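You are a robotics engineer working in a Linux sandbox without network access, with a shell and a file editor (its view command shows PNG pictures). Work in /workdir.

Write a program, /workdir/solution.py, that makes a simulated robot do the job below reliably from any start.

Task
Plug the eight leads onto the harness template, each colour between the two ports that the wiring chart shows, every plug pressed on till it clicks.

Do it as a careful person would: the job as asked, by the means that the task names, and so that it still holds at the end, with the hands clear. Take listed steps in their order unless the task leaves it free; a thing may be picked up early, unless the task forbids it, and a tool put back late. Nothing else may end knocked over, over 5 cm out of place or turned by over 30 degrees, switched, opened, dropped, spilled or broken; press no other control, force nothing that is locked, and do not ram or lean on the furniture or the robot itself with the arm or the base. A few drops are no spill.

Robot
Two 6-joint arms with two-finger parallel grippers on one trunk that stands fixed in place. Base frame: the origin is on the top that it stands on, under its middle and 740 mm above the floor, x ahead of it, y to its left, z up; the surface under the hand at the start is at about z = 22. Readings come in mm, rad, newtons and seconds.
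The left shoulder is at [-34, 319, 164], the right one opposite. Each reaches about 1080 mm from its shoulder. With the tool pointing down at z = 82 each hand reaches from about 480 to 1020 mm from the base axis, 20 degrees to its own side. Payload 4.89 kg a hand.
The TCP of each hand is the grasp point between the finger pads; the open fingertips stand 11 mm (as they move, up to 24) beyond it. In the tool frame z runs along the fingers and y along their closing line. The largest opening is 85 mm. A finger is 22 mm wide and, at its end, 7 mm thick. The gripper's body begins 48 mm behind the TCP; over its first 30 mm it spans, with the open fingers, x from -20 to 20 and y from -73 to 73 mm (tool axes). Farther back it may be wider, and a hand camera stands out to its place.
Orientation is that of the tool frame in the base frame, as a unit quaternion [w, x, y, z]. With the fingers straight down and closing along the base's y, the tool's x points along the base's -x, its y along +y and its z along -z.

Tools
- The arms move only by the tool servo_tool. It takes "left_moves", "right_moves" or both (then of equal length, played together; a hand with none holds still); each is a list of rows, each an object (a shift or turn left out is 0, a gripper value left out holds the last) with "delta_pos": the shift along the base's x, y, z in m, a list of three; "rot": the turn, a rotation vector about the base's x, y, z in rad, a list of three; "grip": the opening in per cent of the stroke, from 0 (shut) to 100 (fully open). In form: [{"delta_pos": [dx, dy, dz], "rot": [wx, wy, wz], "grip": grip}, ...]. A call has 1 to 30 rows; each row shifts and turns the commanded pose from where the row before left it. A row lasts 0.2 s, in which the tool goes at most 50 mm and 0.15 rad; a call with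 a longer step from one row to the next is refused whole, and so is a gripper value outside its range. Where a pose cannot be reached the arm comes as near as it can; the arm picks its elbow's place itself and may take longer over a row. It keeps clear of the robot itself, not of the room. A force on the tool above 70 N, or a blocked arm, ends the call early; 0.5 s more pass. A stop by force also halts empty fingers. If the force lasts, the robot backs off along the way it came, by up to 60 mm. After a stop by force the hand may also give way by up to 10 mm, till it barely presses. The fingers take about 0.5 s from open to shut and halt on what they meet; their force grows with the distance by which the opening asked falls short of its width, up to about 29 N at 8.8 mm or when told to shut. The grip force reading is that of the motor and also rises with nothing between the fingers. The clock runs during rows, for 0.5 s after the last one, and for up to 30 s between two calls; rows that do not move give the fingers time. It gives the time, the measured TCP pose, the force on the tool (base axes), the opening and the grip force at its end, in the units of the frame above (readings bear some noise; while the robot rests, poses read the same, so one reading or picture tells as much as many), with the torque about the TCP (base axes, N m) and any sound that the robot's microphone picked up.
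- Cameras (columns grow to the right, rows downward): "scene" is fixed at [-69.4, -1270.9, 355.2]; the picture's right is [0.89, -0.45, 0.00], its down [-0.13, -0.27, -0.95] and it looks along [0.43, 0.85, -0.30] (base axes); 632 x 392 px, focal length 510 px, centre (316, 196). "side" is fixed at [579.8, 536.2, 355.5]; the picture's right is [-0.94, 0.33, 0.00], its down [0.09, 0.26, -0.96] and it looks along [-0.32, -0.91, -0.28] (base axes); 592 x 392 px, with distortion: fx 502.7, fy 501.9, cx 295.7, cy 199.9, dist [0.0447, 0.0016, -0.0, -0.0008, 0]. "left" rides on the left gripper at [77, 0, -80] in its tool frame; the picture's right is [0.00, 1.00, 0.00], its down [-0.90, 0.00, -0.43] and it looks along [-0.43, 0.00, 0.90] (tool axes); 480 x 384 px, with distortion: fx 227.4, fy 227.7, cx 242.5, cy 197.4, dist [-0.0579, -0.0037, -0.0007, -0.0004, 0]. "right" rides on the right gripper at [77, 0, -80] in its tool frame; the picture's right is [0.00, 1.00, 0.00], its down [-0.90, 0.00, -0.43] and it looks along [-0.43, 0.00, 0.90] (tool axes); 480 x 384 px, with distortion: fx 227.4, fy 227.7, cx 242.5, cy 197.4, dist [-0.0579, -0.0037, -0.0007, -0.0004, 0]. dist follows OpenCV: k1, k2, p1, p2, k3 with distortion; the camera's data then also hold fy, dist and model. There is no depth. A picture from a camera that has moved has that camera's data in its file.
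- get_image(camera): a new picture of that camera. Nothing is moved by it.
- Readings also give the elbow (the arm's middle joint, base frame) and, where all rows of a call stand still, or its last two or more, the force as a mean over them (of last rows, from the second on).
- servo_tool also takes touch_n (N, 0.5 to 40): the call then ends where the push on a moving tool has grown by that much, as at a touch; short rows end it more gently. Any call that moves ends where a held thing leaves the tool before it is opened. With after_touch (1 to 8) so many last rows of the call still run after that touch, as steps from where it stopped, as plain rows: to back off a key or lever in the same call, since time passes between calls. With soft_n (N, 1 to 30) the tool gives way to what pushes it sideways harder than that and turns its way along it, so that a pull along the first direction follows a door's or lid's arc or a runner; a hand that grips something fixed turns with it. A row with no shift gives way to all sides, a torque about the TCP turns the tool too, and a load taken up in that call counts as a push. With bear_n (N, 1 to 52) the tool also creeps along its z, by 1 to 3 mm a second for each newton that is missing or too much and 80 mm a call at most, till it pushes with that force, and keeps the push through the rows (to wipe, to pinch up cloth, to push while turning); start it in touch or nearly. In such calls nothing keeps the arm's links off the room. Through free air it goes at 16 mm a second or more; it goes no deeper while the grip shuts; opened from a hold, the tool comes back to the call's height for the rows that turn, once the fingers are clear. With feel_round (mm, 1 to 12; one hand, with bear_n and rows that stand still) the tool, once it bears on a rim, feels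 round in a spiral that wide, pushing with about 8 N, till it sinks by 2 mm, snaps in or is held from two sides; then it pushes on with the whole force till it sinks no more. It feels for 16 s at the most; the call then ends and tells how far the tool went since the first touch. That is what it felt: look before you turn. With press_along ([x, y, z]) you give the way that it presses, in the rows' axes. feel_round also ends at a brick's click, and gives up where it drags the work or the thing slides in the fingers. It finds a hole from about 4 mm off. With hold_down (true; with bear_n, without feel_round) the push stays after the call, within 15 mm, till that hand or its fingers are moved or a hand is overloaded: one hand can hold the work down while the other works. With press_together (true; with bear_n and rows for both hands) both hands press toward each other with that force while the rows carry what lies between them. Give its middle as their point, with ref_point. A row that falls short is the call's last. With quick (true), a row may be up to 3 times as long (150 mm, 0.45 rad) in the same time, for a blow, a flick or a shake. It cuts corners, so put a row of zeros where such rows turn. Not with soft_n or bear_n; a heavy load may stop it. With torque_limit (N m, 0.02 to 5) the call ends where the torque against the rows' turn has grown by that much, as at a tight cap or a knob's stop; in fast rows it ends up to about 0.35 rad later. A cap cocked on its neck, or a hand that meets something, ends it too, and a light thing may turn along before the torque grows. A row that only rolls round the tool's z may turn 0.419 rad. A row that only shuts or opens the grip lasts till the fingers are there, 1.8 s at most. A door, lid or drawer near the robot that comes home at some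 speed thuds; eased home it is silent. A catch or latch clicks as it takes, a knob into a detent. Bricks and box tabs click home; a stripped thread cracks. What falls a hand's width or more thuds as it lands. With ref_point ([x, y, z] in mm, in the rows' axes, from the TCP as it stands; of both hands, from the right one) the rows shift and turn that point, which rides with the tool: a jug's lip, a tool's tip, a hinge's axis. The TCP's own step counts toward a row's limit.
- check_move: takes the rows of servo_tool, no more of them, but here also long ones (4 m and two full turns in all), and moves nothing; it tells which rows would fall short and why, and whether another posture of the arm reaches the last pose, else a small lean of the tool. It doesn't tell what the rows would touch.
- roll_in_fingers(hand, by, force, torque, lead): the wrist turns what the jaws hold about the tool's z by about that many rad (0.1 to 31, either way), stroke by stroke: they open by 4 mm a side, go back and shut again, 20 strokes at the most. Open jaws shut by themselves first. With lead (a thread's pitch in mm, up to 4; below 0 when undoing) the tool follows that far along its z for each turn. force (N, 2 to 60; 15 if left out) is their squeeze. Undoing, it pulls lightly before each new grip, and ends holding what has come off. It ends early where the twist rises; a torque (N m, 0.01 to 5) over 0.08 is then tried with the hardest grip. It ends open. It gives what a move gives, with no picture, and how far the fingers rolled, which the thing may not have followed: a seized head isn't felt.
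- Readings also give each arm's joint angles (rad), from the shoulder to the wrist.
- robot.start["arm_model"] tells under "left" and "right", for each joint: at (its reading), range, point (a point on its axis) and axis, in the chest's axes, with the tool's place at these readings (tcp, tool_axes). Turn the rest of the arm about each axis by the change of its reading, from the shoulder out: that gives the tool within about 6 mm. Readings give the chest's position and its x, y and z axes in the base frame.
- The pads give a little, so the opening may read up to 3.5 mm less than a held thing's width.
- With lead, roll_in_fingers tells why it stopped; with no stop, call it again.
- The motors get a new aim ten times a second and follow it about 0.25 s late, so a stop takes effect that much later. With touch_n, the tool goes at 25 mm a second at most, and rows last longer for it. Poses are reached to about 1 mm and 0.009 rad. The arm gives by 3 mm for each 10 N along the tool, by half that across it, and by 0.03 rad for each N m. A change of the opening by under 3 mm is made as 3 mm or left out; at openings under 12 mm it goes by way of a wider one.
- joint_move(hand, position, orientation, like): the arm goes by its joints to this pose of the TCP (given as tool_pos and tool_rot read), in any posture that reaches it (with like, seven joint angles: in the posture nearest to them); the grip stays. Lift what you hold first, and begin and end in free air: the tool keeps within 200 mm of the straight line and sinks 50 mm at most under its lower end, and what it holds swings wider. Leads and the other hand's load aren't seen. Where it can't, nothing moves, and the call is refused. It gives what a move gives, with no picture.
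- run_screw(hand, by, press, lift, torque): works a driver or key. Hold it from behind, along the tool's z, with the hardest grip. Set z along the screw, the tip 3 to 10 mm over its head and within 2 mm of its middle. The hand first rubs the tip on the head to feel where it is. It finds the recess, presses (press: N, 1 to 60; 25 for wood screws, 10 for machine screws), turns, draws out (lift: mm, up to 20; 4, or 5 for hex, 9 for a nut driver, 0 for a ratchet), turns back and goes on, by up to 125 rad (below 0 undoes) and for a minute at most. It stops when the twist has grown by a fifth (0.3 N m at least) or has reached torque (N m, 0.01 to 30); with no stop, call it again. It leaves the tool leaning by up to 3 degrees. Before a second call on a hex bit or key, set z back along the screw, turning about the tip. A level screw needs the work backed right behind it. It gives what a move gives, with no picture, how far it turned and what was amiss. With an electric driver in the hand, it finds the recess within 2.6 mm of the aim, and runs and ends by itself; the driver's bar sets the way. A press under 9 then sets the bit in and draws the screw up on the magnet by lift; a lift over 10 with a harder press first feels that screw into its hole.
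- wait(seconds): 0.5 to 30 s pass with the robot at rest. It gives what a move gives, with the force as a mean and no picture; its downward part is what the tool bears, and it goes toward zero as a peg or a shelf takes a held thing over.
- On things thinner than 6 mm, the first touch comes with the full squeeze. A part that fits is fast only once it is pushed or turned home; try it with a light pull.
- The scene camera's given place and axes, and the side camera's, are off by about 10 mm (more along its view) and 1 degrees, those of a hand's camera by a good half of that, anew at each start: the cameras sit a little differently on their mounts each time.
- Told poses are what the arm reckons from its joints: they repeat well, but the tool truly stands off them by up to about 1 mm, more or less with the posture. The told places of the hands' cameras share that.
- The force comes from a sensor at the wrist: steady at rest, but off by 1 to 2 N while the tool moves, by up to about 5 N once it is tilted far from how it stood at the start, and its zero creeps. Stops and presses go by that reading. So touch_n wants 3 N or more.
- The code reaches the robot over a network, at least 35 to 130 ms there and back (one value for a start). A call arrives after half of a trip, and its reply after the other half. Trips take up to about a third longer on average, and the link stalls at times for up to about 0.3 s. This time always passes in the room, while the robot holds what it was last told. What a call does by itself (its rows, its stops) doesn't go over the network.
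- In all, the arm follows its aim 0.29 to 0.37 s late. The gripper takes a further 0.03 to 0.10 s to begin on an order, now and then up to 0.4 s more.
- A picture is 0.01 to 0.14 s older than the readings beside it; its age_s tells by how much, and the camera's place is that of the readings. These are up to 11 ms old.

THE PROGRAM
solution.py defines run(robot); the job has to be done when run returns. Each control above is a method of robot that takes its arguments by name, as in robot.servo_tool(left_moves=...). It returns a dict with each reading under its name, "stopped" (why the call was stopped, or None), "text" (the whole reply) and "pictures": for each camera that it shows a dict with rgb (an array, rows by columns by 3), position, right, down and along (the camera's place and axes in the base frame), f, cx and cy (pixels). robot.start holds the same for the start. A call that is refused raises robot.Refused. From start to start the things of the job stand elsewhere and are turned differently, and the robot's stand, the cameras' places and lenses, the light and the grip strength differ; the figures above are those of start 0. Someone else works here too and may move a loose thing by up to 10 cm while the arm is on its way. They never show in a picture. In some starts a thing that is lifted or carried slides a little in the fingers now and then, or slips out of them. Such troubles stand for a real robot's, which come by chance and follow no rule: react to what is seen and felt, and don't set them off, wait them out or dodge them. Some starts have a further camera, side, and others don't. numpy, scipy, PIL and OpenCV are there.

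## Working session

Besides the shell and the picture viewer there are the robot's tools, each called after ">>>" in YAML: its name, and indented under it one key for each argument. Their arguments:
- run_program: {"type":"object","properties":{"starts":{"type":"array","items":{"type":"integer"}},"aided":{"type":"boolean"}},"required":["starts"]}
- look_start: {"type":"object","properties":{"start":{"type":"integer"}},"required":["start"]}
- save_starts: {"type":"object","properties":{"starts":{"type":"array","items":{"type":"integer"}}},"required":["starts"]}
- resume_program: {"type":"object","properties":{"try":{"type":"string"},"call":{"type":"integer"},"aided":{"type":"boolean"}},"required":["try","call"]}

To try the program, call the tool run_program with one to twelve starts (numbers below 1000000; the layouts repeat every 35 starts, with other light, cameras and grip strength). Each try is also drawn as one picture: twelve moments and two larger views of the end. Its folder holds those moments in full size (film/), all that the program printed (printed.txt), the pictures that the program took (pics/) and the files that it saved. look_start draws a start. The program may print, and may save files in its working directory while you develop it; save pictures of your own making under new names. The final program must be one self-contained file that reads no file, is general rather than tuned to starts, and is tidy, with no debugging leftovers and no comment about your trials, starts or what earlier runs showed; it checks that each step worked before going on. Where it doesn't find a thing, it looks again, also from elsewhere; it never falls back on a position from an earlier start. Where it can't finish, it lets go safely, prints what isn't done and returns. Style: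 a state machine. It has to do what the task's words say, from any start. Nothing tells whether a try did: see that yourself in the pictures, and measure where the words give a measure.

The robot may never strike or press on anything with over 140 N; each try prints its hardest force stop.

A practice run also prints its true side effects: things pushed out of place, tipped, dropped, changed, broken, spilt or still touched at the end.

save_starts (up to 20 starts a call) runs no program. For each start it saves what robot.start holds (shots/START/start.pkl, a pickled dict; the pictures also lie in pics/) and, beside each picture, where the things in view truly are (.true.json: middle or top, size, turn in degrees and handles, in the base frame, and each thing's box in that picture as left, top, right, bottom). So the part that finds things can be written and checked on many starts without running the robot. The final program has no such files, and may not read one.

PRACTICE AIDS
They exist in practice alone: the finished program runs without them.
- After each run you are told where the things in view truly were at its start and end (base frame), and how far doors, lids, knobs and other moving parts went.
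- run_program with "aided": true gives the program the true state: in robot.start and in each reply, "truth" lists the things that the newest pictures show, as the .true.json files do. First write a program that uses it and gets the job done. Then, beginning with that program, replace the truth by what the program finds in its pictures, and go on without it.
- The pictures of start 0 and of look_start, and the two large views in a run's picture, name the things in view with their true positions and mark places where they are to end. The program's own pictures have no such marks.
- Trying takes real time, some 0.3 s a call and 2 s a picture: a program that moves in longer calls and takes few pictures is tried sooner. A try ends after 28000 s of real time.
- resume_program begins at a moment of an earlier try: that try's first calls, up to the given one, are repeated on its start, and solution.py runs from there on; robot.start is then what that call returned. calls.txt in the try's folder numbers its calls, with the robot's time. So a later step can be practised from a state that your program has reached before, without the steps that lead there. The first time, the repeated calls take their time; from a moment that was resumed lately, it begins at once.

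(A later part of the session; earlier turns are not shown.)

```bash
cd /workdir/dev; cat parts/p5* parts/p6*
```

```text
# ---------------------------------------------------------------- looking about

class Eyes:
    """Finds the template, the chart and the plugs, and keeps the room's maps up to date."""

    def __init__(self, hand):
        self.hand, self.room = hand, hand.room
        self.board = self.chart = self.wiring = None
        self.balance = np.ones(3, np.float32)
        shape = self.room.grid.shape[:2]
        self.bench, self.bare = np.zeros(shape, bool), np.zeros(shape, bool)
        self.cords = {colour: np.zeros(shape, bool) for colour in COLOURS}
        self.loose = {colour: [] for colour in COLOURS}
        self.stations, self.references = [], []

    def look_from(self, pose, lowest=70.0):
        self.hand.travel(pose, opening=STROKE, lowest=lowest, rest=1)
        return self.hand.look()

    def vantage(self, targets, eyes, spread=25.0):
        """The pose, quickest to reach, that puts the camera at one of these places with the targets in view."""
        hand, targets, eyes = self.hand, np.atleast_2d(targets), np.atleast_2d(eyes)
        bearing = hand.arm.bearing(targets.mean(0))
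        turns = np.array(list(itertools.product(np.r_[hand.pose[3], bearing + np.arange(-150, 151, 15)],
                                                (-25, -12, 0, 6, 12, 25, 38, 50))))
        poses = np.hstack([np.repeat(eyes, len(turns), 0), np.tile(turns, (len(eyes), 1))])
        axes = tool_axes(poses)
        x, y, z = np.einsum("tni,nij->jtn", targets[:, None] - poses[:, :3], axes)
        depth, high = 0.9 * z - 0.43 * x, 0.9 * x + 0.43 * z
        poses[:, :3] -= axes @ CAMERA
        seen = (high - spread > -0.05 * depth) & (high + spread < 0.75 * depth) & (abs(y) + spread < 0.95 * depth)
        poses = poses[seen.all(0) & (poses[:, 2] > 30)]
        effort = np.linalg.norm(poses[:, :3] - hand.pose[:3], axis=1) + 5 * np.hypot(*(poses - hand.pose)[:, 3:].T)
        effort += 0.8 * abs(poses[:, 3] - bearing) + 2 * abs(poses[:, 4] - 15)
        clear = hand.margin(poses, STROKE) > 12 if len(poses) else np.zeros(0, bool)
        return poses[clear][effort[clear].argmin()] if clear.any() else None

    def find_board(self):
        """Finds the template, and from several views of it how the camera sits on the hand."""
        hand = self.hand
        for x, y in ((380, -390), (380, -200), (380, -600), (480, -390), (330, -390)):
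            first = self.look_from([x, y, 250, 0, 10], lowest=250)
            rough = spot_board(first)
            if rough is not None:
                break
        else:
            raise Stuck("the template is not in sight")
        self.room.put_board(rough)
        self.room.planes = [chart_solid(np.r_[on_board(rough, [OUTLINE[1] + 5, 0, 0])[:2], rough[3]])]
        pictures = [first.picture]
        for x, y, z, yaw, pitch in ((45, 0, 125, 0, 12), (10, -40, 85, 80, 5), (30, 0, 70, 0, 38), (10, 60, 85, -95, 5),
                                    (20, 40, 110, -150, -10)):
            pose = np.r_[on_board(rough, [x, y, z]), yaw + rough[3], pitch]
            if hand.margin(pose, STROKE)[0] > 8:
                pictures.append(self.look_from(pose).picture)
        fits = [fit_board(pictures, lambda x: (x[:4], x[4:]), np.r_[shifted(rough, first.axes @ shift), shift, 0, 0, 0],
                          lambda x: np.r_[x[4:7] / 20, (x[2] - BOARD_TOP) * 0.5], (12, 9, 7, 5, 3, 2, 1.5))
                for shift in itertools.product((-9, 0, 9), (-9, 0, 9), (0,))]
        x, share = max(fits, key=lambda fit: fit[1])
        if share < 0.4:
            raise Stuck("the template's edges do not fit")
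        self.board, hand.mount = x[:4], x[4:]
        self.room.put_board(self.board)
        around = box_grid((-200, 100, -260, 260), 4.0)
        outside = ~in_box(around, np.array(OUTLINE) * 1.15)
        around = on_board(self.board, around) * [1, 1, 0]
        views = [View(p, hand.mount) for p in pictures]
        tone = np.median(np.vstack([v.sample(around)[outside & v.shows(around)] for v in views]), 0)
        self.balance = (WOOD / tone).astype(np.float32)

    def board_views(self):
        """Views of the template's four quarters, from the same poses each time."""
        if not self.stations:
            for x, y in ((60, -93), (-60, -93), (-60, 93), (60, 93)):
                middle = on_board(self.board, [x, y, 0])
                pose = self.vantage(middle, [middle + (dx, 0, 210) for dx in (0, -15)], spread=72)
                self.stations += [] if pose is None else [pose]
                self.hand.travel(self.stations[-1], opening=STROKE, lowest=110)
        return [self.look_from(pose, lowest=110) for pose in self.stations]

    def find_wiring(self):
        near = np.r_[on_board(self.board, [OUTLINE[1] + 40, 0, 0])[:2], self.board[3]]
        views = []
        for x, y, z, yaw, pitch in ((90, 0, 250, -175, 25), (80, 60, 220, -165, 25), (80, -60, 220, -180, 25),
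                                    (40, 0, 280, -175, 30)):
            pose = np.r_[on_board(self.board, [x, y, z]), yaw + self.board[3], pitch]
            if self.hand.margin(pose, STROKE)[0] > 10:
                views.append(self.look_from(pose))
                reading = read_chart(views, self.balance, near)
                if reading:
                    self.chart, self.wiring = reading
                    behind = level(self.board[3])
                    self.room.planes = [chart_solid(self.chart), [(-behind, -behind @ self.chart - CHART_DEPTH)]]
                    return
        raise Stuck("the chart cannot be read")

    def hidden(self, view, points):
        """Whether the template or the chart stands between the camera and points beside the template."""
        rise = (view.eye - points) / (view.eye[2] - points[..., 2:])
        covered = np.zeros(points.shape[:-1], bool)
        for name in ("board", "parts"):
            top = self.room.layers[name][0]
            covered |= (self.room.beside(name, points + rise * (top - points[..., 2:])) < 1) & (points[..., 2] < top)
        return covered

    def scan(self, views):
        """Takes in from these views where the bench is bare, and where cords and loose plugs lie."""
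        room, sightings = self.room, []
        nearest = np.full(self.bench.shape, np.inf)
        for view in views:
            corners = room.cells(view.eye + np.outer((-1.2, 1.2), (1, 1, 0)) * view.eye[2])
            part = tuple(slice(*ends) for ends in corners)
            flat = room.grid[part] + UP * 2
            rgb = cv2.GaussianBlur(view.rgb * self.balance, (0, 0), 0.6)
            ground = ground_of(rgb, 60 * view.focal[0] / view.eye[2])
            tint, shade = chroma(rgb), rgb[..., 0] / ground[..., 0]
            wood = (abs(tint[..., 0] + 4) < 25) & (abs(tint[..., 1]) < 11) & (shade > 0.74) & (shade < 1.3)
            wood &= rgb[..., 0] > 0.35 * np.percentile(rgb[:200, :, 0], 70)
            likes = np.dstack([likeness(rgb, ground, colour) for colour in COLOURS] + [wood]).astype(np.float32)
            tinted = (view.sample(flat, rgb / ground) - 1) @ unit(CORD_TINTS).T
            away = np.linalg.norm((flat - view.eye)[..., :2], axis=-1) / view.eye[2]
            seen = view.shows(flat) & (away < 1.15) & ~self.hidden(view, flat)
            low, high = view.sample(flat, likes), view.sample(flat + UP * 9, likes)
            wood, best = np.zeros_like(self.bench), seen & (away < nearest[part])
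            wood[part] = (low[..., -1] > 0.6) & seen
            self.bench |= wood
            nearest[part][best], self.bare[part][best] = away[best], wood[part][best]
            for k, colour in enumerate(COLOURS):
                self.cords[colour][part][best] = ((tinted.argmax(-1) == k) & (tinted[..., k] > 0.22))[best]
                blobs = self.blobs(view, rgb, colour, flat[0, 0] + UP * 9, high[..., k] > 0.5, wood)
                sightings += [(doubt, colour, place) for doubt, place in blobs]
        for colour in COLOURS:
            kept = [p for p in self.loose[colour] if nearest[room.cells(p)] > 0.8]
            rivals = [p for other in HUES for p in self.loose[other] if colour not in HUES]
            for _, _, place in sorted((s for s in sightings if s[1] == colour), key=lambda s: s[0]):
                if all(np.linalg.norm((place - p)[:2]) > gap for ps, gap in ((kept, 15), (rivals, 12)) for p in ps):
                    kept.append(place)
            self.loose[colour] = kept

    def blobs(self, view, rgb, colour, corner, mask, wood):
        """(doubt, place) of each plug-sized blob with bench around it, in a map that begins at that corner."""
        room, found = self.room, []
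        count, _, stats, centres = cv2.connectedComponentsWithStats(
            cv2.morphologyEx(mask.astype(np.uint8), cv2.MORPH_OPEN, disc(3)))
        for stat, centre in zip(stats[1:], centres[1:]):
            place = corner + np.r_[centre[::-1], 0] * room.STEP
            away = np.linalg.norm((place - view.eye)[:2]) / view.eye[2]
            ring = place + level(np.arange(0, 360, 10.0)) * 22
            around = wood[room.cells(ring)].sum() / max((room.beside("board", ring) > 8).sum(), 12)
            if not (100 < stat[cv2.CC_STAT_AREA] * room.STEP ** 2 < 600 and stat[2:4].max() * room.STEP < 36
                    and away < 1.1 and around > 0.4 and view.shows(place + (ring - place) * 0.6).all()
                    and min(room.beside("board", place) - 2, room.beside("clutter", place) - 4) > 0):
                continue
            tone = np.median(view.sample((place + (ring - place) * 0.15)[None], rgb)[0], 0)
            alike = np.linalg.norm(view.sample(ring[None], rgb)[0] - tone, axis=1) < 0.2 * np.linalg.norm(tone)
            if alike.mean() < 0.2 and could_be(tone, colour):
                found.append((away + 1 - around + 2 * alike.mean(), place))
        return found

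    def survey(self):
        """Looks over the bench all round the template."""
        views = []
        for x, y in ((195, 325), (45, 315), (-105, 315), (10, 0), (-105, -315), (45, -315), (195, -335)):
            spot = on_board(self.board, [x, y, 0]) * [1, 1, 0]
            poses = [np.r_[spot + [dx, 0, 150], 0, pitch] for dx, pitch in ((0, 15), (30, 25), (60, 35))]
            views += [self.look_from(p, lowest=150) for p in [p for p in poses if self.hand.margin(p, STROKE)[0] > 10][:1]]
        room = self.room
        room.put("clutter", 50.0, np.zeros_like(self.bench))
        self.scan(views)
        top = cv2.morphologyEx(self.bench.astype(np.uint8), cv2.MORPH_OPEN, disc(16))
        past_edge = room.grid[..., 1] < np.percentile(room.grid[top > 0][:, 1], 1)
        room.put("edge", -100.0, past_edge)
        clutter = ~self.bench & ~past_edge & (room.layers["board"][1] > 30)
        clutter = cv2.morphologyEx(clutter.astype(np.uint8), cv2.MORPH_OPEN, disc(11))
        room.put("clutter", 50.0, clutter > 0)
        for places in self.loose.values():
            places[:] = [p for p in places if room.beside("clutter", p) > 6]

    def glance(self, places, spread=55.0):
        """Looks down on these places of the bench from as near as shows them all; gives the view, or None."""
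        middle = np.mean(places, 0) * [1, 1, 0]
        for height, aside in ((200, 0), (230, 0), (230, 40), (270, 40), (320, 80)):
            pose = self.vantage(places, middle + UP * height + aside * level(np.arange(0, 360, 45.0)), spread)
            if pose is not None:
                view = self.look_from(pose, lowest=100)
                self.scan([view])
                return view
        return None

    def wholeness(self, view, colour):
        """Near 1 if the cord runs unbroken from plug to plug, much less if another lies across it."""
        ends, step = np.array(self.loose[colour][:2]), 0.6
        low, high = ends.min(0) - 110, ends.max(0) + 110
        grid = box_grid((low[0], high[0], low[1], high[1]), step) + UP * 2
        rgb = cv2.GaussianBlur(view.sample(grid, view.rgb.astype(np.float32)) * self.balance, (0, 0), 0.8)
        others = [c for c in COLOURS if c != colour
                  and (c == "black" or any(in_box(p, (low[0] - 150, high[0] + 150, low[1], high[1])) for p in self.loose[c]))]
        share = cord_share(rgb / ground_of(rgb, 90) - 1, colour, others or ["white"])
        share[~view.shows(grid)] = 0
        unseen = self.hidden(view, grid) | (self.room.beside("board", grid) < 8)
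        ridge = (share > 0.35) & (share >= cv2.dilate(share, disc(1))) & ~unseen
        plugs = [np.linalg.norm(grid - view.at_height(view.project(p), 2.0), axis=-1) < 9 for p in ends]
        for floor in np.arange(1.4, 0.1, -0.05):
            _, parts = cv2.connectedComponents(((share > floor) | unseen | plugs[0] | plugs[1]).astype(np.uint8))
            if plugs[0].any() and set(parts[plugs[0]]) & set(parts[plugs[1]]):
                on_cord = ridge & np.isin(parts, parts[plugs[0]])
                return floor / np.median(share[on_cord]) if on_cord.any() else 1.0
        return 0.0

    def cord_toward(self, colour, place):
        """A point of the cord a hand's width from the plug at that place, or None."""
        _, parts = cv2.connectedComponents(cv2.dilate(self.cords[colour].astype(np.uint8), disc(2)))
        away = np.linalg.norm((self.room.grid - place)[..., :2], axis=-1)
        own = np.isin(parts, parts[self.cords[colour] & (away < 16)]) & (away > 45) & (away < 65)
        return np.median(self.room.grid[own], 0) if own.any() else None

    def bare_without(self, colour):
        def around(mask, cells):
            return cv2.dilate(mask.astype(np.uint8), disc(cells)) > 0
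        others = np.any([self.cords[c] for c in COLOURS if c not in (colour, "black")], 0)
        open_bench = (self.room.layers["clutter"][1] > 10) & (self.room.layers["board"][1] > 10)
        return self.bare | around(self.cords[colour], 8) & ~around(others, 1) & open_bench

    def lifted(self, colour):
        """Takes a lead off the maps of the bench."""
        self.bare, self.loose[colour] = self.bare_without(colour), []
        self.cords[colour][:] = False

    def elbow_room(self, colour):
        """For each cell, how far the bench is bare around it once that lead is gone."""
        taken = ~self.bare_without(colour)
        return self.room.distances(cv2.morphologyEx(taken.astype(np.uint8), cv2.MORPH_OPEN, disc(1)) > 0)

    def examine(self, colour, place, floor=0.0):
        """Looks at a plug from three sides and gives how it lies, or None if there is none."""
        views, first = [], heading(self.hand.pose[:3] - place)
        for third in range(3):
            eyes = np.array([place + r * (level(first + 120.0 * third + a) * np.sin(t) + UP * np.cos(t))
                             for a in (0, -25, 25) for t in np.radians((36, 27)) for r in (150, 185)])
            ground = place * [1, 1, 0] + UP * (floor + 3)
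            open_view = [self.room.gap(ground + unit(e - ground) * np.arange(8, 140, 6.0)[:, None], ("loose",)).min() > 6
                         for e in eyes]
            for choice in (eyes[open_view], place + (eyes - place) * [0.25, 0.25, 1.15]):
                pose = self.vantage(place, choice) if len(choice) else None
                if pose is not None:
                    views.append(self.look_from(pose, lowest=min(pose[2], self.hand.pose[2])))
                    break
        return fit_plug(views, self.balance, place, colour, floor)



# ---------------------------------------------------------------- grasps

@dataclass
class Grasp:
    """A hold on a plug, and how the plug then sits in the hand."""
    pose: np.ndarray
    opening: float
    mouth: np.ndarray   # from the fingertips, in tool axes; of a loose hold, the point that is set on the bench
    pitch: float        # at which the held plug is upright; of a loose hold, at which it is put down
    stub: float         # the stub's heading from the yaw, at that pitch
    cost: float
    cover: float = 0.0  # the length of the body between the pads; 0 of a loose hold

    @property
    def firm(self):
        return self.cover >= 10.5

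    def over(self, place, yaw):
        """The pose that holds the plug upright with its mouth at that place."""
        return np.r_[place - tool_axes([0, 0, 0, yaw, self.pitch]) @ self.mouth, yaw, self.pitch]

    def stub_at(self, poses):
        """The end of the held plug's stub, and its direction, at these poses."""
        upright, axes = tool_axes([0, 0, 0, 0, self.pitch]), tool_axes(poses)
        way = axes @ (level(self.stub) @ upright)
        return poses[..., :3] + axes @ (self.mouth + STUB_HEIGHT * upright[2]) + STUB_REACH * way, way


def hold_across(plug, floor, yaw, pitch, shy=STUB_RADIUS + 0.2):
    """The grasp at that yaw and pitch whose pads cover most of the body, or None."""
    axes = tool_axes([0, 0, 0, yaw, pitch])
    axis, stub = plug.axis @ axes, plug.stub @ axes
    axis = unit(axis * [1, 0, 1])
    middles = np.stack(np.meshgrid(np.arange(-12, 12.1, 0.5), 0, np.arange(-12, 8.1, 0.5)), -1).reshape(-1, 3)
    corners = np.array([[-FINGER_HALF_WIDTH, 0, 0], [FINGER_HALF_WIDTH, 0, 0]]) - middles[:, None]
    lying, in_the_way = plug.tilt > 60, abs(stub[1]) > 0.7
    fits = plug.middle[2] + (corners @ axes[2]).min(1) >= floor + (1.5 if lying else 4.5)
    fits &= BODY_MIDDLE + (corners @ axis).min(1) >= (1.0 if lying else 4.0)
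    if in_the_way:
        root = axis * (STUB_HEIGHT - BODY_MIDDLE) - 3.7 * lying * axes[2]
        fits &= middles[:, 2] + root[2] >= shy
    line = middles[:, None] + axis * (np.arange(COLLAR_HEIGHT + 0.5, HEIGHT) - BODY_MIDDLE)[:, None]
    covered = ramp(np.minimum(-line[..., 2], FINGER_HALF_WIDTH - abs(line[..., 0])), 0, 3).sum(1)
    covered = np.where(fits, covered - 0.01 * abs(middles[:, 0]), 0)
    if covered.max() < 2.5:
        return None
    middle = middles[covered.argmax()]
    upright = np.degrees(np.arctan2(axis[0], -axis[2]))
    stub = tool_axes([0, 0, 0, 0, upright]) @ stub
    askew = np.degrees(np.arcsin(min(abs(stub[1]), 1)))
    if not in_the_way:
        stub[1] = np.clip(stub[1], -0.45 * abs(stub[0]), 0.45 * abs(stub[0]))
    cost = (14 - covered.max()) / 5 + (upright / 30) ** 2 + (min(askew, 45) / 25) ** 2
    return Grasp(np.r_[plug.middle - axes @ middle, yaw, pitch], 30.0 + 6 * (askew > 30), middle - axis * BODY_MIDDLE,
                 upright, heading(stub), cost, covered.max())


def across_grasps(hand, plug, floor):
    """The grasps across a plug's body that the arm and the room allow, and from which it can be turned upright."""
    if plug.tilt < 25:
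        yaws = heading(plug.stub) + np.array([0, -20, 20, -40, 40, -65, 65, 90])
        leans = (0, -15, 15, -30, 25, 35, 45)
    else:
        yaws, leans = heading(plug.axis) + np.array([0, -10, 10]), (-35, -30, -25, -15, 0, 15, 30, 45, 50, 55, 60)
    grasps = []
    for yaw, lean in itertools.product(hand.nearest_turn(plug.middle, np.r_[yaws, yaws + 180]), leans):
        pitch = lean + np.degrees(np.arctan2(plug.axis @ level(yaw), plug.axis[2]))
        grasp = hold_across(plug, floor, yaw, pitch) if -41 < pitch < 66 else None
        if grasp:
            grasp.cost += (plug.axis @ level(yaw + 90) / 0.15) ** 2 * (plug.tilt >= 25)
            grasps.append(grasp)
    return with_room(hand, grasps)


def with_room(hand, grasps):
    """Those grasps that the hand can come down to, dearer where it is tight."""
    kept = []
    for grasp in grasps:
        for narrower in (0, 6):
            room = hand.margin([grasp.pose, shifted(grasp.pose, 40 * UP)], grasp.opening - narrower).min()
            if room > 0.5:
                grasp.opening -= narrower
                grasp.cost += narrower / 6 + 2 * ramp(room, 5, 0)
                kept.append(grasp)
                break
    return sorted(kept, key=lambda g: g.cost)


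def loose_grasps(hand, plug, floor):
    """Grasps that will lift a plug though not turn it upright. One that stands on its head is put down tipped."""
    grasps, foot = [], np.r_[plug.middle[:2], floor]
    for turn, pitch in itertools.product(range(0, 360, 90 if 60 < plug.tilt < 120 else 20), (0, -20, 20, 35)):
        yaw = hand.nearest_turn(plug.middle, heading(plug.axis) + turn)
        axes = tool_axes([0, 0, 0, yaw, pitch])
        for aside in (0, -6, 6):
            tip = foot + aside * level(yaw) + UP * (3.2 + 0.8 * FINGER_HALF_WIDTH * abs(np.sin(np.radians(pitch))))
            cost = 4 * (plug.stub @ axes[:, 1]) ** 2 + (pitch / 20) ** 2 + abs(aside) / 4
            grasps.append(Grasp(np.r_[tip, yaw, pitch], 36.0, (foot - tip) @ axes,
                                min(pitch + 55 * (plug.tilt > 120), 60), heading(plug.stub) - yaw, cost))
    return with_room(hand, grasps)


# ---------------------------------------------------------------- leads

@dataclass
class Lead:
    colour: str
    ports: dict                                  # name -> place of the pin's foot
    seated: dict = field(default_factory=dict)   # name -> heading of the plug's stub
    side: int = 1                                # the cord is to bow left (1) or right of the way between the ports
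    buried: float = 0.0                          # above 0 once another cord was seen to lie across it
    moves: int = 0                               # how often its next plug was set aside
    setbacks: int = 0

    @property
    def span(self):
        first, second = self.ports.values()
        return second - first

    @property
    def length(self):
        return np.linalg.norm(self.span) + SLACK

    @property
    def free_ports(self):
        return [name for name in self.ports if name not in self.seated]

    @property
    def anchor(self):
        return self.ports[next(iter(self.seated))] + UP * STUB_HEIGHT

    def headings(self, side):
        """The cord's heading all along it, if it bows to that side in an arc."""
        half = brentq(lambda a: np.sin(a) / a - np.linalg.norm(self.span) / self.length, 0.01, np.pi)
        return heading(self.span) + side * np.degrees(half) * np.linspace(1, -1, 40)

    def bow(self, side):
        return next(iter(self.ports.values())) + np.cumsum(level(self.headings(side)), 0) * self.length / 40

    def stub_wish(self, port):
        """The heading that the stub at that port should have for the cord to bow as planned."""
        first, *_, last = self.headings(0.85 * self.side)
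        return first if port == next(iter(self.ports)) else last + 180

    def turn_wish(self, plug, port):
        """How far to turn the second plug on its way so that the cord gets no twist."""
        def bend(place, stub):
            chord = heading(place - self.anchor)
            return wrap(chord - next(iter(self.seated.values()))) + wrap(stub + 180 - chord)
        return bend(self.ports[port], self.stub_wish(port)) - bend(plug.middle, heading(plug.stub))

    def slack(self, grasp, poses):
        """The length of cord to spare between the seated plug and the held one."""
        fixed = level(next(iter(self.seated.values())))
        end, held = grasp.stub_at(poses)
        chord = end - self.anchor - STUB_REACH * fixed
        bends = np.arccos(np.clip([unit(chord) @ fixed, -(unit(chord) * held).sum(-1)], -1, 1))
        return self.length - 2 * STUB_REACH - np.linalg.norm(chord, axis=-1) - 9 * (bends - np.sin(bends)).sum(0)


@dataclass
class Plan:
    """How one plug gets onto its pin, and where the lead's other plug is to rest till its turn."""
    grasp: Grasp
    port: str
    yaw: float
    cost: float
    spot: np.ndarray = None


def plan_seating(hand, lead, plug, grasps, port):
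    """The best of these grasps for seating a plug at a port, with the yaw there, or None."""
    place, wish, best = lead.ports[port], lead.stub_wish(port), None
    astray = np.array([0, -12, 12, -25, 25, -40, 40, -55, 55, -75, 75, -100, 100, -130, 130, 180])
    for grasp in grasps:
        if best and grasp.cost > best.cost:
            break
        yaws = hand.nearest_turn(place, wish + astray - grasp.stub)
        poses = [grasp.over(place + UP * height, yaw) for height in (2, HOVER, 110) for yaw in yaws]
        room = hand.margin(poses, RELEASE, skip=("pins",)).reshape(3, -1).min(0)
        costs = grasp.cost + np.minimum((astray / 35) ** 2, abs(astray) / 20) + 2 * ramp(room, 8, 0)
        if lead.seated:
            twist = abs(yaws - astray - grasp.pose[3] - lead.turn_wish(plug, port))
            costs += 4 * ramp(twist, 150, 300)
        costs[room < 1.5] = np.inf
        if costs.min() < (best.cost if best else np.inf):
            best = Plan(grasp, port, yaws[costs.argmin()], costs.min())
    return best


def spot_costs(hand, elbow_room, spots):
    """How ill suited these places on the bench are for putting a plug down and taking it up again."""
    room = hand.room
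    from_base = np.linalg.norm((spots - hand.arm.shoulder)[..., :2], axis=-1)
    solid = room.gap(spots + UP * 20, skip=set(room.layers) - {"clutter"})
    return (5 * ramp(elbow_room[room.cells(spots)], 36, 0) ** 2 + 14 * ramp(room.beside("board", spots), 70, 0) ** 2
            + 14 * ramp(solid, 110, 0) ** 2 + 14 * ramp(room.beside("edge", spots), 70, 0) ** 2
            + 8 * ramp(from_base, 340, 200) ** 2)


def resting_spot(hand, elbow_room, lead, port, wish):
    """Where the second plug is to rest, best in the wished heading from the first one's port; and its cost."""
    turns, shares = np.meshgrid(np.arange(-180, 180, 4.0), np.arange(0.55, 0.88, 0.04))
    ways = level(wish + turns)
    spots = lead.ports[port] * [1, 1, 0] + ways * shares[..., None] * lead.length
    costs = sum(spot_costs(hand, elbow_room, spots + ways * by) for by in (0, DRAG)) * 0.6
    costs += (turns / 70) ** 2 + 5 * (0.87 - shares)
    return spots[np.unravel_index(costs.argmin(), costs.shape)], costs.min()


def plan_setting(hand, elbow_room, lead, plug, grasp, near, cord):
    """The pose at which to put the held plug down near a place, with its stub toward a point of its cord, or None."""
    spots = (near * [1, 1, 0] + box_grid((-180, 181, -180, 181), 12.0)).reshape(-1, 3)
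    costs = spot_costs(hand, elbow_room, spots) + np.linalg.norm((spots - near)[:, :2], axis=1) / 30
    if lead.seated:
        costs += 50 * ramp(np.linalg.norm(spots - lead.anchor, axis=1), lead.length - 30, lead.length + 20)
    best = np.inf, None
    for index in np.argsort(costs)[[0, 1, 3, 6, 10, 16, 25, 40, 60]]:
        spot = spots[index]
        for turn in (0, -30, 30, -60, 60, -90, 90, -130, 130):
            yaw = hand.nearest_turn(spot, heading(cord - spot) + turn - grasp.stub)
            pose, cost = grasp.over(spot, yaw), costs[index] + (turn / 50) ** 2 + (abs(yaw - grasp.pose[3]) / 150) ** 2
            if cost >= best[0] or hand.margin([shifted(pose, UP * h) for h in (1, 45)], grasp.opening).min() < 3:
                continue
            if not grasp.cover:
                moved = Plug(spot + UP * RADIUS, spin(yaw - grasp.pose[3]) @ plug.axes)
                cost += 8 * (60 < plug.tilt < 120 and not across_grasps(hand, moved, 0.0))
            best = min(best, (cost, pose), key=lambda option: option[0])
    return best[1]


def plan_swing(hand, lead, grasp, hover):
    """A way for the second plug to its pin on which the cord is neither taut nor trailing."""
    share = np.linspace(0, 1, 15)[:, None]
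    hump = np.minimum(1, 4 * np.minimum(share, 1 - share))
    outward = unit(((hand.pose + hover)[:3] / 2 - hand.arm.shoulder) * [1, 1, 0])
    heights = np.arange(max(hover[2], 65), 340, 4.0)
    for out, lean, late in itertools.product((0, 35, 70, -35), (hover[4], 0, 20), (1, 2, 0.5)):
        way = hand.pose + (hover - hand.pose) * share
        way[:, :3] += hump * out * outward
        way[:, 3:4] = hand.pose[3] + (hover[3] - hand.pose[3]) * share ** late
        way[:, 4:] += hump * (lean - way[:, 4:])
        slack = lead.slack(grasp, (way * [1, 1, 0, 1, 1])[:, None] + heights[:, None] * [0, 0, 1, 0, 0])
        way[:, 2] = heights[np.maximum((slack > 22).sum(1) - 1, 0)]
        way = list(way[1:]) + [hover]
        poses = hand.steps([hand.pose] + way, 60, 25)[1:]
        if hand.margin(poses, RELEASE).min() > 1.5 and lead.slack(grasp, poses[4:]).min() > 0:
            return way
    raise Stuck("the cord allows no way to the port")
```

```bash
cd /workdir/dev; cat parts/p7*; cat harness.py; cat build.py; cat ed.py; cat ../solution.py
```

```text
# ---------------------------------------------------------------- the job

class State(Enum):
    MAKE_ROOM = auto()
    FIND_TEMPLATE = auto()
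    READ_CHART = auto()
    SURVEY = auto()
    CHOOSE = auto()
    LOCATE = auto()
    PICK = auto()
    SET_ASIDE = auto()
    LAY_OUT = auto()
    BRING = auto()
    PLUG_IN = auto()
    PRESS = auto()
    RECOVER = auto()
    FINISH = auto()
    DONE = auto()


class Job:
    """The state machine: each state is the method of its name, and gives the next state."""

    def __init__(self, robot):
        self.robot, self.hand = robot, Hand(robot)
        self.eyes, self.room = Eyes(self.hand), self.hand.room
        self.leads, self.lead = [], None
        self.plug = self.grasp = self.plan = None
        self.haven = None   # near where the held plug may be put down, and a point of its cord
        self.failed = None

    def run(self):
        state = State.MAKE_ROOM
        while state is not State.DONE:
            try:
                self.robot.note("==", state.name, self.lead and self.lead.colour)  #D
                state = getattr(self, state.name.lower())()
            except (Stuck, self.robot.Refused) as trouble:
                self.robot.note("!!", state.name, self.lead and self.lead.colour, str(trouble)[:150])  #D
                self.failed = state
                state = State.FINISH if state is State.RECOVER or not self.lead else State.RECOVER

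    # -------------------------------------------------------- getting to know the bench

    def make_room(self):
        """Takes the left hand up and out of the right arm's way."""
        shift = (PARKED - self.robot.start["left_tool_pos"]) / 1000
        count = int(np.linalg.norm(shift) / 0.048) + 1
        self.robot.servo_tool(left_moves=[{"delta_pos": list(shift / count)}] * count)
        return State.FIND_TEMPLATE

    def find_template(self):
        self.eyes.find_board()
        self.robot.keep("cal", (self.eyes.board, self.hand.mount, self.eyes.balance))  #D
        return State.READ_CHART

    def read_chart(self):
        self.eyes.find_wiring()
        for colour, names in self.eyes.wiring.items():
            self.leads.append(Lead(colour, {name: on_board(self.eyes.board, [*PORTS[name], DISC_TOP - BOARD_TOP])
                                            for name in names}))
        self.map_things()
        self.eyes.references = self.eyes.board_views()
        self.robot.keep("board", ("empty", self.robot.pics(len(self.eyes.stations))))  #D
        return State.SURVEY

    def survey(self):
        self.eyes.survey()
        e = self.eyes; self.robot.keep("survey", (e.bench.copy(), e.bare.copy(), dict(e.loose), self.room.layers["clutter"][1] < 0, e.chart))  #D
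        for c in COLOURS:  #D
            if len(e.loose[c]) > 1 and e.glance(e.loose[c][:2]):  #D
                self.robot.keep("whole", (c, self.robot.pics(1), {c: list(p) for c, p in e.loose.items()}, None))  #D
        return State.CHOOSE

    def map_things(self, but=None):
        """Puts the pins and the plugs into the room's maps, but for the plug at that place."""
        self.room.put_posts("pins", PIN_TOP, 3, [lead.ports[p] for lead in self.leads for p in lead.free_ports])
        self.room.put_posts("seated", DISC_TOP + HEIGHT, RADIUS,
                            [lead.ports[p] for lead in self.leads for p in lead.seated])
        self.room.put_posts("loose", HEIGHT, RADIUS + 2, [p for places in self.eyes.loose.values() for p in places
                                                          if but is None or np.linalg.norm((p - but)[:2]) > 9])

    # -------------------------------------------------------- what to take next

    def choose(self):
        """Goes on with a lead that is half done, else takes one that lies on top and can keep off the free pins."""
        options = []
        for lead in self.leads:
            if not lead.free_ports or lead.setbacks >= PATIENCE:
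                continue
            pins = [other.ports[p] for other in self.leads if other is not lead for p in other.free_ports]
            elbow_room = self.eyes.elbow_room(lead.colour)
            for lead.side in [lead.side] if lead.seated else [1, -1]:
                clear = np.linalg.norm(lead.bow(lead.side)[:, None] - np.array(pins + [UP * 1000]), axis=-1).min()
                rest = min(resting_spot(self.hand, elbow_room, lead, p, lead.stub_wish(p))[1] for p in lead.free_ports)
                cost = 12 * ramp(clear, 42, 0) + rest + 40 * lead.buried + 3 * lead.setbacks - 100 * len(lead.seated)
                options.append((cost, lead.side, lead))
        if not options:
            return State.FINISH
        _, side, self.lead = min(options, key=lambda option: option[0])
        self.lead.side = side
        self.robot.note("options", *[f"{o[2].colour}{o[1]:+d}:{o[0]:.1f}" for o in sorted(options, key=lambda o: o[0])[:6]])  #D
        return State.LOCATE

    def options_for(self, plug):
        """(cost, plug, grasp, plan) of the best thing to do with a plug; without a plan it is to be set aside."""
        hand, lead = self.hand, self.lead
        self.map_things(but=plug.middle)
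        grasps = across_grasps(hand, plug, 0.0)
        firm = [grasp for grasp in grasps if grasp.firm or lead.moves >= 3]
        plans = [plan for plan in (plan_seating(hand, lead, plug, firm, port) for port in lead.free_ports) if plan]
        if plans:
            for plan in plans if not lead.seated else ():
                plan.spot, cost = resting_spot(hand, self.eyes.elbow_room(lead.colour), lead, plan.port,
                                               plan.yaw + plan.grasp.stub)
                plan.cost += cost
            plan = min(plans, key=lambda plan: plan.cost)
            return [(plan.cost, plug, plan.grasp, plan)]
        return [(50 + grasp.cost + 50 * (not grasp.cover), plug, grasp, None)
                for grasp in (grasps or loose_grasps(hand, plug, 0.0))[:1]]

    def locate(self):
        """Finds the lead's loose plugs, looks closely at them and plans for the handiest."""
        lead, eyes, options = self.lead, self.eyes, []
        view = eyes.glance(eyes.loose[lead.colour][:2]) if eyes.loose[lead.colour] else None
        if view and len(eyes.loose[lead.colour]) > 1 and not lead.seated and not lead.buried:
            whole = eyes.wholeness(view, lead.colour)
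            self.robot.keep("whole", (lead.colour, self.robot.pics(1), {c: list(p) for c, p in eyes.loose.items()}, whole)); self.robot.note("whole", whole)  #D
            if whole < 0.55:
                lead.buried = 1.0 - whole
                return State.CHOOSE
        if not eyes.loose[lead.colour]:
            eyes.survey()
        self.map_things()
        places = [p for p in eyes.loose[lead.colour] if not lead.seated or np.linalg.norm(p - lead.anchor) < lead.length + 25]
        for place in sorted(places[:2], key=lambda p: -min(self.room.gap(p[None], ("loose",))[0], 60)) + places[2:]:
            plug = eyes.examine(lead.colour, place)
            self.robot.exam(lead.colour, place, plug)  #D
            eyes.loose[lead.colour] = [p for p in eyes.loose[lead.colour] if p is not place]
            if plug is not None and plug.match > 0.45:
                eyes.loose[lead.colour].append(plug.middle)
                options += self.options_for(plug)
                if any(plan and grasp.cost < 2.5 for _, _, grasp, plan in options):
                    break
        if not options:
            raise Stuck("no plug of that colour can be got at")
        _, self.plug, self.grasp, self.plan = min(options, key=lambda option: option[0])
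        self.map_things(but=self.plug.middle)
        cord = eyes.cord_toward(lead.colour, self.plug.middle)
        self.haven = self.plug.middle, self.plug.middle + 55 * level(heading(self.plug.stub)) if cord is None else cord
        self.robot.plan(self)  #D
        return State.PICK

    # -------------------------------------------------------- carrying a plug

    def check_hold(self):
        if self.hand.width < RADIUS:
            raise Stuck("the fingers are empty")

    def pull(self, *way):
        """Carries the plug gently along a way on which its cord may catch."""
        if self.hand.move(*way, touch_n=7):
            raise Stuck("the cord is caught")
        self.check_hold()

    def let_go(self, opening):
        self.hand.grip(opening)
        self.hand.move(shifted(self.hand.pose, 32 * UP), speed=60)

    def pick(self):
        hand, grasp, lead = self.hand, self.grasp, self.lead
        hand.travel(shifted(grasp.pose, 35 * UP), opening=grasp.opening, lowest=60, rest=2)
        if hand.move(grasp.pose, speed=25, touch_n=6) and hand.pose[2] > grasp.pose[2] + 2.5:
            raise Stuck("the fingers met something on their way down")
        hand.grip(0)
        self.check_hold()
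        self.robot.snap("gripped", self)  #D
        if grasp.cover and abs(hand.width - 2 * RADIUS) > 1.5:
            self.let_go(grasp.opening)
            raise Stuck("the plug lay askew in the fingers")
        self.eyes.loose[lead.colour] = [p for p in self.eyes.loose[lead.colour] if p is not self.plug.middle]
        inward = unit((self.haven[1] - hand.pose[:3]) * [1, 1, 0])
        self.pull(shifted(hand.pose, 12 * UP), shifted(hand.pose, 42 * UP + 6 * inward))
        if not self.plan:
            return State.SET_ASIDE
        return State.BRING if lead.seated else State.LAY_OUT

    def set_aside(self):
        """Puts the held plug down on the bench, upright if the hold allows, where it can be taken better."""
        hand, lead = self.hand, self.lead
        pose = plan_setting(hand, self.eyes.elbow_room(lead.colour), lead, self.plug, self.grasp, *self.haven)
        if pose is None:
            raise Stuck("there is no place to put the plug down")
        self.robot.note("setting", pose, "from", self.haven)  #D
        self.pull(*hand.route(shifted(pose, 25 * UP), RELEASE, lowest=45))
        hand.move(shifted(pose, -1.5 * UP), speed=15, touch_n=3)
        self.robot.note("set at", hand.pose[2] - pose[2])  #D
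        self.robot.snap("set", self)  #D
        self.eyes.loose[lead.colour].append(self.mouth() * [1, 1, 0] + UP * BODY_MIDDLE)
        self.let_go(self.grasp.opening)
        lead.moves += 1
        lead.setbacks += lead.moves > 4
        return State.CHOOSE

    def lay_out(self):
        """Lifts the whole lead, drags its other plug upright on the bench and brings the held one over its pin."""
        hand, grasp, plan, lead = self.hand, self.grasp, self.plan, self.lead
        port, length = lead.ports[plan.port], lead.length
        hover = grasp.over(port + UP * HOVER, plan.yaw)
        turn = wrap(heading(plan.spot - port) - plan.yaw - grasp.stub)
        for share, last in itertools.product((1, 0.8, 0.5, 0), (6, 5, 3)):
            yaw = plan.yaw + share * turn
            back = -level(yaw + grasp.stub)
            high, *way = [grasp.over(plan.spot + back * out + UP * height, yaw) for out, height in (
                (OVERHANG - DRAG, length + 60), (OVERHANG - DRAG, length - 18), (0.36 * length - DRAG, 0.93 * length - 12),
                (0.57 * length - 0.7 * DRAG, 0.82 * length - 9), (0.75 * length - 0.3 * DRAG, 0.66 * length - 6),
                (0.87 * length, 0.5 * length - 3))[:last]]
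            way += [np.r_[hover[:2], max(0.4 * length, hover[2]), hover[3:]], hover]
            if hand.margin(hand.steps([high] + way, 100), RELEASE).min() > 1:
                break
        else:
            raise Stuck("there is no room to lay the lead out")
        self.robot.note("layout", share, last, turn)  #D
        other = (self.eyes.loose[lead.colour] or [self.haven[1]])[0]
        peeled = np.r_[other[:2] + OVERHANG * unit((hand.pose[:3] - other)[:2]), high[2], hand.pose[3], grasp.pitch]
        midway = (hand.pose + peeled) / 2 + 0.3 * (peeled - hand.pose) * [-0.6, -0.6, 0, 0, 0]
        if hand.margin(hand.steps([hand.pose, midway, peeled], 100)[2:], RELEASE).min() > 2:
            self.pull(midway, peeled)
        else:
            self.pull(hand.route(high, RELEASE, lowest=high[2])[0])
        self.robot.snap("peeled", self)  #D
        self.eyes.lifted(lead.colour)
        for each in self.leads:
            each.buried = 0.0
        self.eyes.loose[lead.colour] = [plan.spot + UP * BODY_MIDDLE]
        self.haven = plan.spot + 0.3 * length * back, plan.spot
        hand.travel(high, lowest=high[2], speed=130, rest=4)
        self.check_hold()
        self.robot.snap("hanging", self)  #D
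        hand.move(way[0], speed=50, rest=4)
        self.pull(*way[1:-2])
        self.robot.snap("dragged", self)  #D
        hand.move(*way[-2:], speed=50, rest=2)
        return State.PLUG_IN

    def bring(self):
        """Swings the second plug over to its pin."""
        hover = self.grasp.over(self.lead.ports[self.plan.port] + UP * HOVER, self.plan.yaw)
        self.pull(*plan_swing(self.hand, self.lead, self.grasp, hover))
        self.hand.move(hover, rest=2)
        return State.PLUG_IN

    # -------------------------------------------------------- seating a plug

    def mouth(self):
        tip, axes = self.hand.measured()
        return tip + axes @ self.grasp.mouth

    def plug_in(self):
        """Feels the plug onto its pin and pushes as hard as the fingers hold."""
        hand, grasp, plan = self.hand, self.grasp, self.plan
        port, pin = self.lead.ports[plan.port], PIN_TOP - DISC_TOP
        self.robot.snap("hover", self)  #D
        hand.heard = ""
        push = float(np.clip(0.6 * hand.reply["right_grasp_force"], 10, 28)) if grasp.firm else 5.0
        for reach in (4, 7):
            self.check_hold()
            hand.move(grasp.over(port + UP * (pin + 4), plan.yaw), speed=25, touch_n=5)
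            ended = hand.send([{}] * 3, bear_n=push, feel_round=reach, press_along=[0, 0, -1]) or ""
            self.robot.note("felt", (self.mouth() - port) @ spin(plan.yaw), hand.heard)  #D
            self.check_hold()
            if "snap" in hand.heard or "sank" in ended and self.mouth()[2] < port[2] + pin - 1:
                self.robot.snap("felt", self)  #D
                self.let_go(RELEASE)
                return State.PRESS
            self.robot.snap("missed", self)  #D
            hand.move(shifted(hand.pose, 12 * UP), speed=25, rest=1)
        raise Stuck("the plug does not find its pin")

    def press(self):
        """Presses on the plug's top with the shut fingers, harder and harder, till it clicks."""
        hand, plan, lead = self.hand, self.plan, self.lead
        top = lead.ports[plan.port] + UP * HEIGHT
        if "snap" not in hand.heard:
            options = np.array([(*top, yaw, pitch) for pitch in (0, 15, -15, 25, -25, 35, -35, 45)
                                for yaw in np.r_[hand.pose[3], hand.arm.bearing(top) + np.arange(-160, 161, 20)]])
            options[:, :3] += tool_axes(options)[:, :, 0] * FINGER_HALF_WIDTH * np.sign(options[:, 4:])
            room = np.minimum(hand.margin(options, 0), hand.margin(options + [0, 0, 20, 0, 0], 0))
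            pose = options[np.argmin(abs(options[:, 4]) + abs(options[:, 3] - hand.pose[3]) / 15 + 1000 * (room < 4))]
            hand.travel(shifted(pose, 15 * UP), opening=0, rest=2)
            touched = hand.move(shifted(pose, -3 * UP), speed=12, touch_n=5)
            self.robot.note("top", hand.pose[2] - pose[2])  #D
            for push in (22, 32, 42, 52) if touched and hand.pose[2] < pose[2] + 7.2 else ():
                if "snap" not in hand.heard:
                    hand.send([{}] * 4, bear_n=push, press_along=[0, 0, -1])
            self.robot.note("pressed", hand.force, hand.measured()[0] - pose[:3], hand.heard)  #D
            hand.move(shifted(pose, 30 * UP), speed=60, rest=1)
        if "snap" not in hand.heard:
            raise Stuck("the plug did not click")
        lead.seated[plan.port], lead.moves = plan.yaw + self.grasp.stub, 0
        if not lead.free_ports:
            self.eyes.lifted(lead.colour)
            self.eyes.board_views(); self.robot.keep("board", (lead.colour, self.robot.pics(len(self.eyes.stations))))  #D
        self.map_things()
        return State.CHOOSE

    # -------------------------------------------------------- when something goes wrong, and at the end

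    def recover(self):
        """Puts a plug that is still held down, else frees the hand."""
        hand = self.hand
        self.lead.setbacks += 1
        self.robot.snap("trouble", self)  #D
        hand.follow()
        if hand.opening == 0 and hand.width > RADIUS and self.failed is not State.SET_ASIDE:
            return State.SET_ASIDE
        hand.grip(max(RELEASE, hand.width))
        hand.move(shifted(hand.pose, UP * max(100 - hand.pose[2], 10)), speed=60, rest=1)
        return State.CHOOSE

    def finish(self):
        self.hand.travel(np.r_[self.eyes.board[:3] + [20, 0, 170], 0, 15], opening=STROKE, lowest=120, rest=1)
        self.robot.snap("end", self)  #D
        missing = [f"{lead.colour} at {port}" for lead in self.leads for port in lead.free_ports]
        print(f"Not done: {', '.join(missing)}." if missing else "All eight leads are plugged on.")
        return State.DONE


def run(robot):
    Job(robot).run()
import pickle,time,sys,traceback,numpy as np
np.set_printoptions(suppress=True,precision=1,linewidth=220)
def desc(f):
    hd=lambda v:np.degrees(np.arctan2(v[1],v[0]))
    return 'none' if f is None else '%s t%.0f top%.0f stub%.0f/%.0f m%.2f %s'%(f.middle,f.tilt,hd(f.axis),hd(f.stub),np.degrees(np.arcsin(f.stub[2])),f.match,getattr(f,'results',[])[:3])
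LIMIT=4200
class Proxy:
    def __init__(s,robot):
        s._r=robot; s.t0=time.time(); s.start=robot.start; s.Refused=robot.Refused; s.n=0; s.log=[]; s.truth=robot.start.get('truth'); s.clock=0; s.f=open('trace.txt','w'); s.last=robot.start
    def __getattr__(s,name):
        def call(**k):
            if time.time()-s.t0>LIMIT or s.n>1800: raise RuntimeError('watchdog')
            s.n+=1; r=getattr(s._r,name)(**k); s.clock=r.get('clock',s.clock)
            if name=='get_image':
                s.truth=r.get('truth'); d=r['pictures'][k['camera']]; d['call']=s.n; d['cam']=k['camera']
                s.log.append(('pic',s.n,{a:b for a,b in d.items() if a!='rgb'},s.truth,{a:b for a,b in s.last.items() if a.startswith('right')}))
                print(s.n,'pic',file=s.f,flush=True)
            elif 'right_tool_pos' in r:
                s.last=r
                extra=[l[:300] for l in r['text'].split('\n') if not l.startswith(('left','right','chest','clock','stopped'))]
                print(s.n,r['clock'],len(k.get('right_moves',[])),{a:b for a,b in k.items() if 'moves' not in a} or '',r['right_tool_pos'],'F',r.get('right_mean force',r['right_contact_force']),'M',r['right_moment'],'op',r['right_opening'],r['right_grasp_force'],(r['stopped'] or '').replace('the force on the tool changed by as much as was asked','TOUCH').split('; the commanded')[0],extra or '',file=s.f,flush=True)
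            return r
        return call
    def note(s,*a,show=False):
        t=' '.join(str(round(float(x),2)) if isinstance(x,(float,np.floating)) else str(x) for x in a)
        print('#',t,file=s.f,flush=True)
        if show: print(t,flush=True)
        if a[0]=='!!' or a[:2]==('==','CHOOSE'): s.save()
    def keep(s,tag,obj): s.log.append((tag,s.n,obj))
    def pics(s,n=1): return [e[1] for e in s.log if e[0]=='pic'][-n:]
    def exam(s,c,p,f):
        if f is not None: f.patches=None; f.results=[(round(r[0]),round(r[1].tilt)) for r in sorted(f.results,key=lambda r:r[0])]
        s.keep('exam',(c,p,s.pics(3),f)); s.note('exam',c,p,desc(f))
    def plan(s,j):
        g,p=j.grasp,j.plan; s.keep('plan',(j.lead.colour,j.plug,g,p))
        s.note('plan',j.lead.colour,'grasp',g.pose,'op',g.opening,'beta',g.pitch,'stub',g.stub,'cost',g.cost,*(('port',p.port,'yaw',p.yaw,'astray',(p.yaw+g.stub-j.lead.stub_wish(p.port)+180)%360-180,'cost',p.cost,'spot',p.spot) if p else ()))
    def snap(s,tag,j):
        j.hand.look(); s.keep('snap',(tag,j.lead and j.lead.colour,s.n,j.grasp,j.plan)); s.note('snap',tag,s.n)
    def plugs(s,c): return [t for t in s.truth or [] if t['name']==c+' plug']
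    def save(s): pickle.dump(s.log,open('log.pkl','wb'))
def guarded(fn):
    def run(robot):
        R=Proxy(robot); t0=time.time(); c0=time.process_time()
        try: fn(R)
        except Exception: 
            t=traceback.format_exc(); print(t[-700:]); print(t,file=R.f,flush=True)
        R.note('real',round(time.time()-t0),'cpu',round(time.process_time()-c0),'sim',R.clock); R.save()
    return run
def loadlog(run):
    import cv2
    L=pickle.load(open(run+'/log.pkl','rb'))
    import glob,os
    files=sorted((f for f in glob.glob(run+'/pics/*_right.png') if int(os.path.basename(f).split('_')[0])>0),key=lambda f:int(os.path.basename(f).split('_')[0]))
    ents=[e for e in L if e[0]=='pic' and e[2]['cam']=='right']
    files=files[len(files)-len(ents):] if len(files)>len(ents) else files
    idx={e[1]:(e,f) for e,f in zip(ents,files)}
    class Pics(dict):
        order=[e[1] for e in ents]
        def __missing__(s,n):
            e,f=idx[n]; d=dict(e[2]); d['rgb']=cv2.imread(f)[:,:,::-1].copy(); d['truth']=e[3]; d['state']=e[4]; d['file']=f; s[n]=d; return d
    return L,Pics()
def park(R):
    d=(np.array([400,400,380])-R.start['left_tool_pos'])/1000; n=int(np.linalg.norm(d)/.048)+1
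    return R.servo_tool(left_moves=[{'delta_pos':list(d/n)}]*n)
import glob,sys
def source(): return ''.join(open(f).read() for f in sorted(glob.glob('/workdir/dev/parts/p*.py')))
if __name__=='__main__':
    open('/workdir/dev/core.py','w').write(source())
def sub(f,a,b):
    f='/workdir/dev/parts/'+f if not f.startswith('/') else f
    import glob
    f=glob.glob(f+'*')[0] if not f.endswith('.py') else f
    s=open(f).read(); assert s.count(a)==1,(f,a,s.count(a)); open(f,'w').write(s.replace(a,b))
import os; os.environ['OMP_NUM_THREADS']=os.environ['OPENBLAS_NUM_THREADS']='1'
import sys; sys.path.insert(0,'/workdir/dev')
import core, harness
run=harness.guarded(core.run)
```

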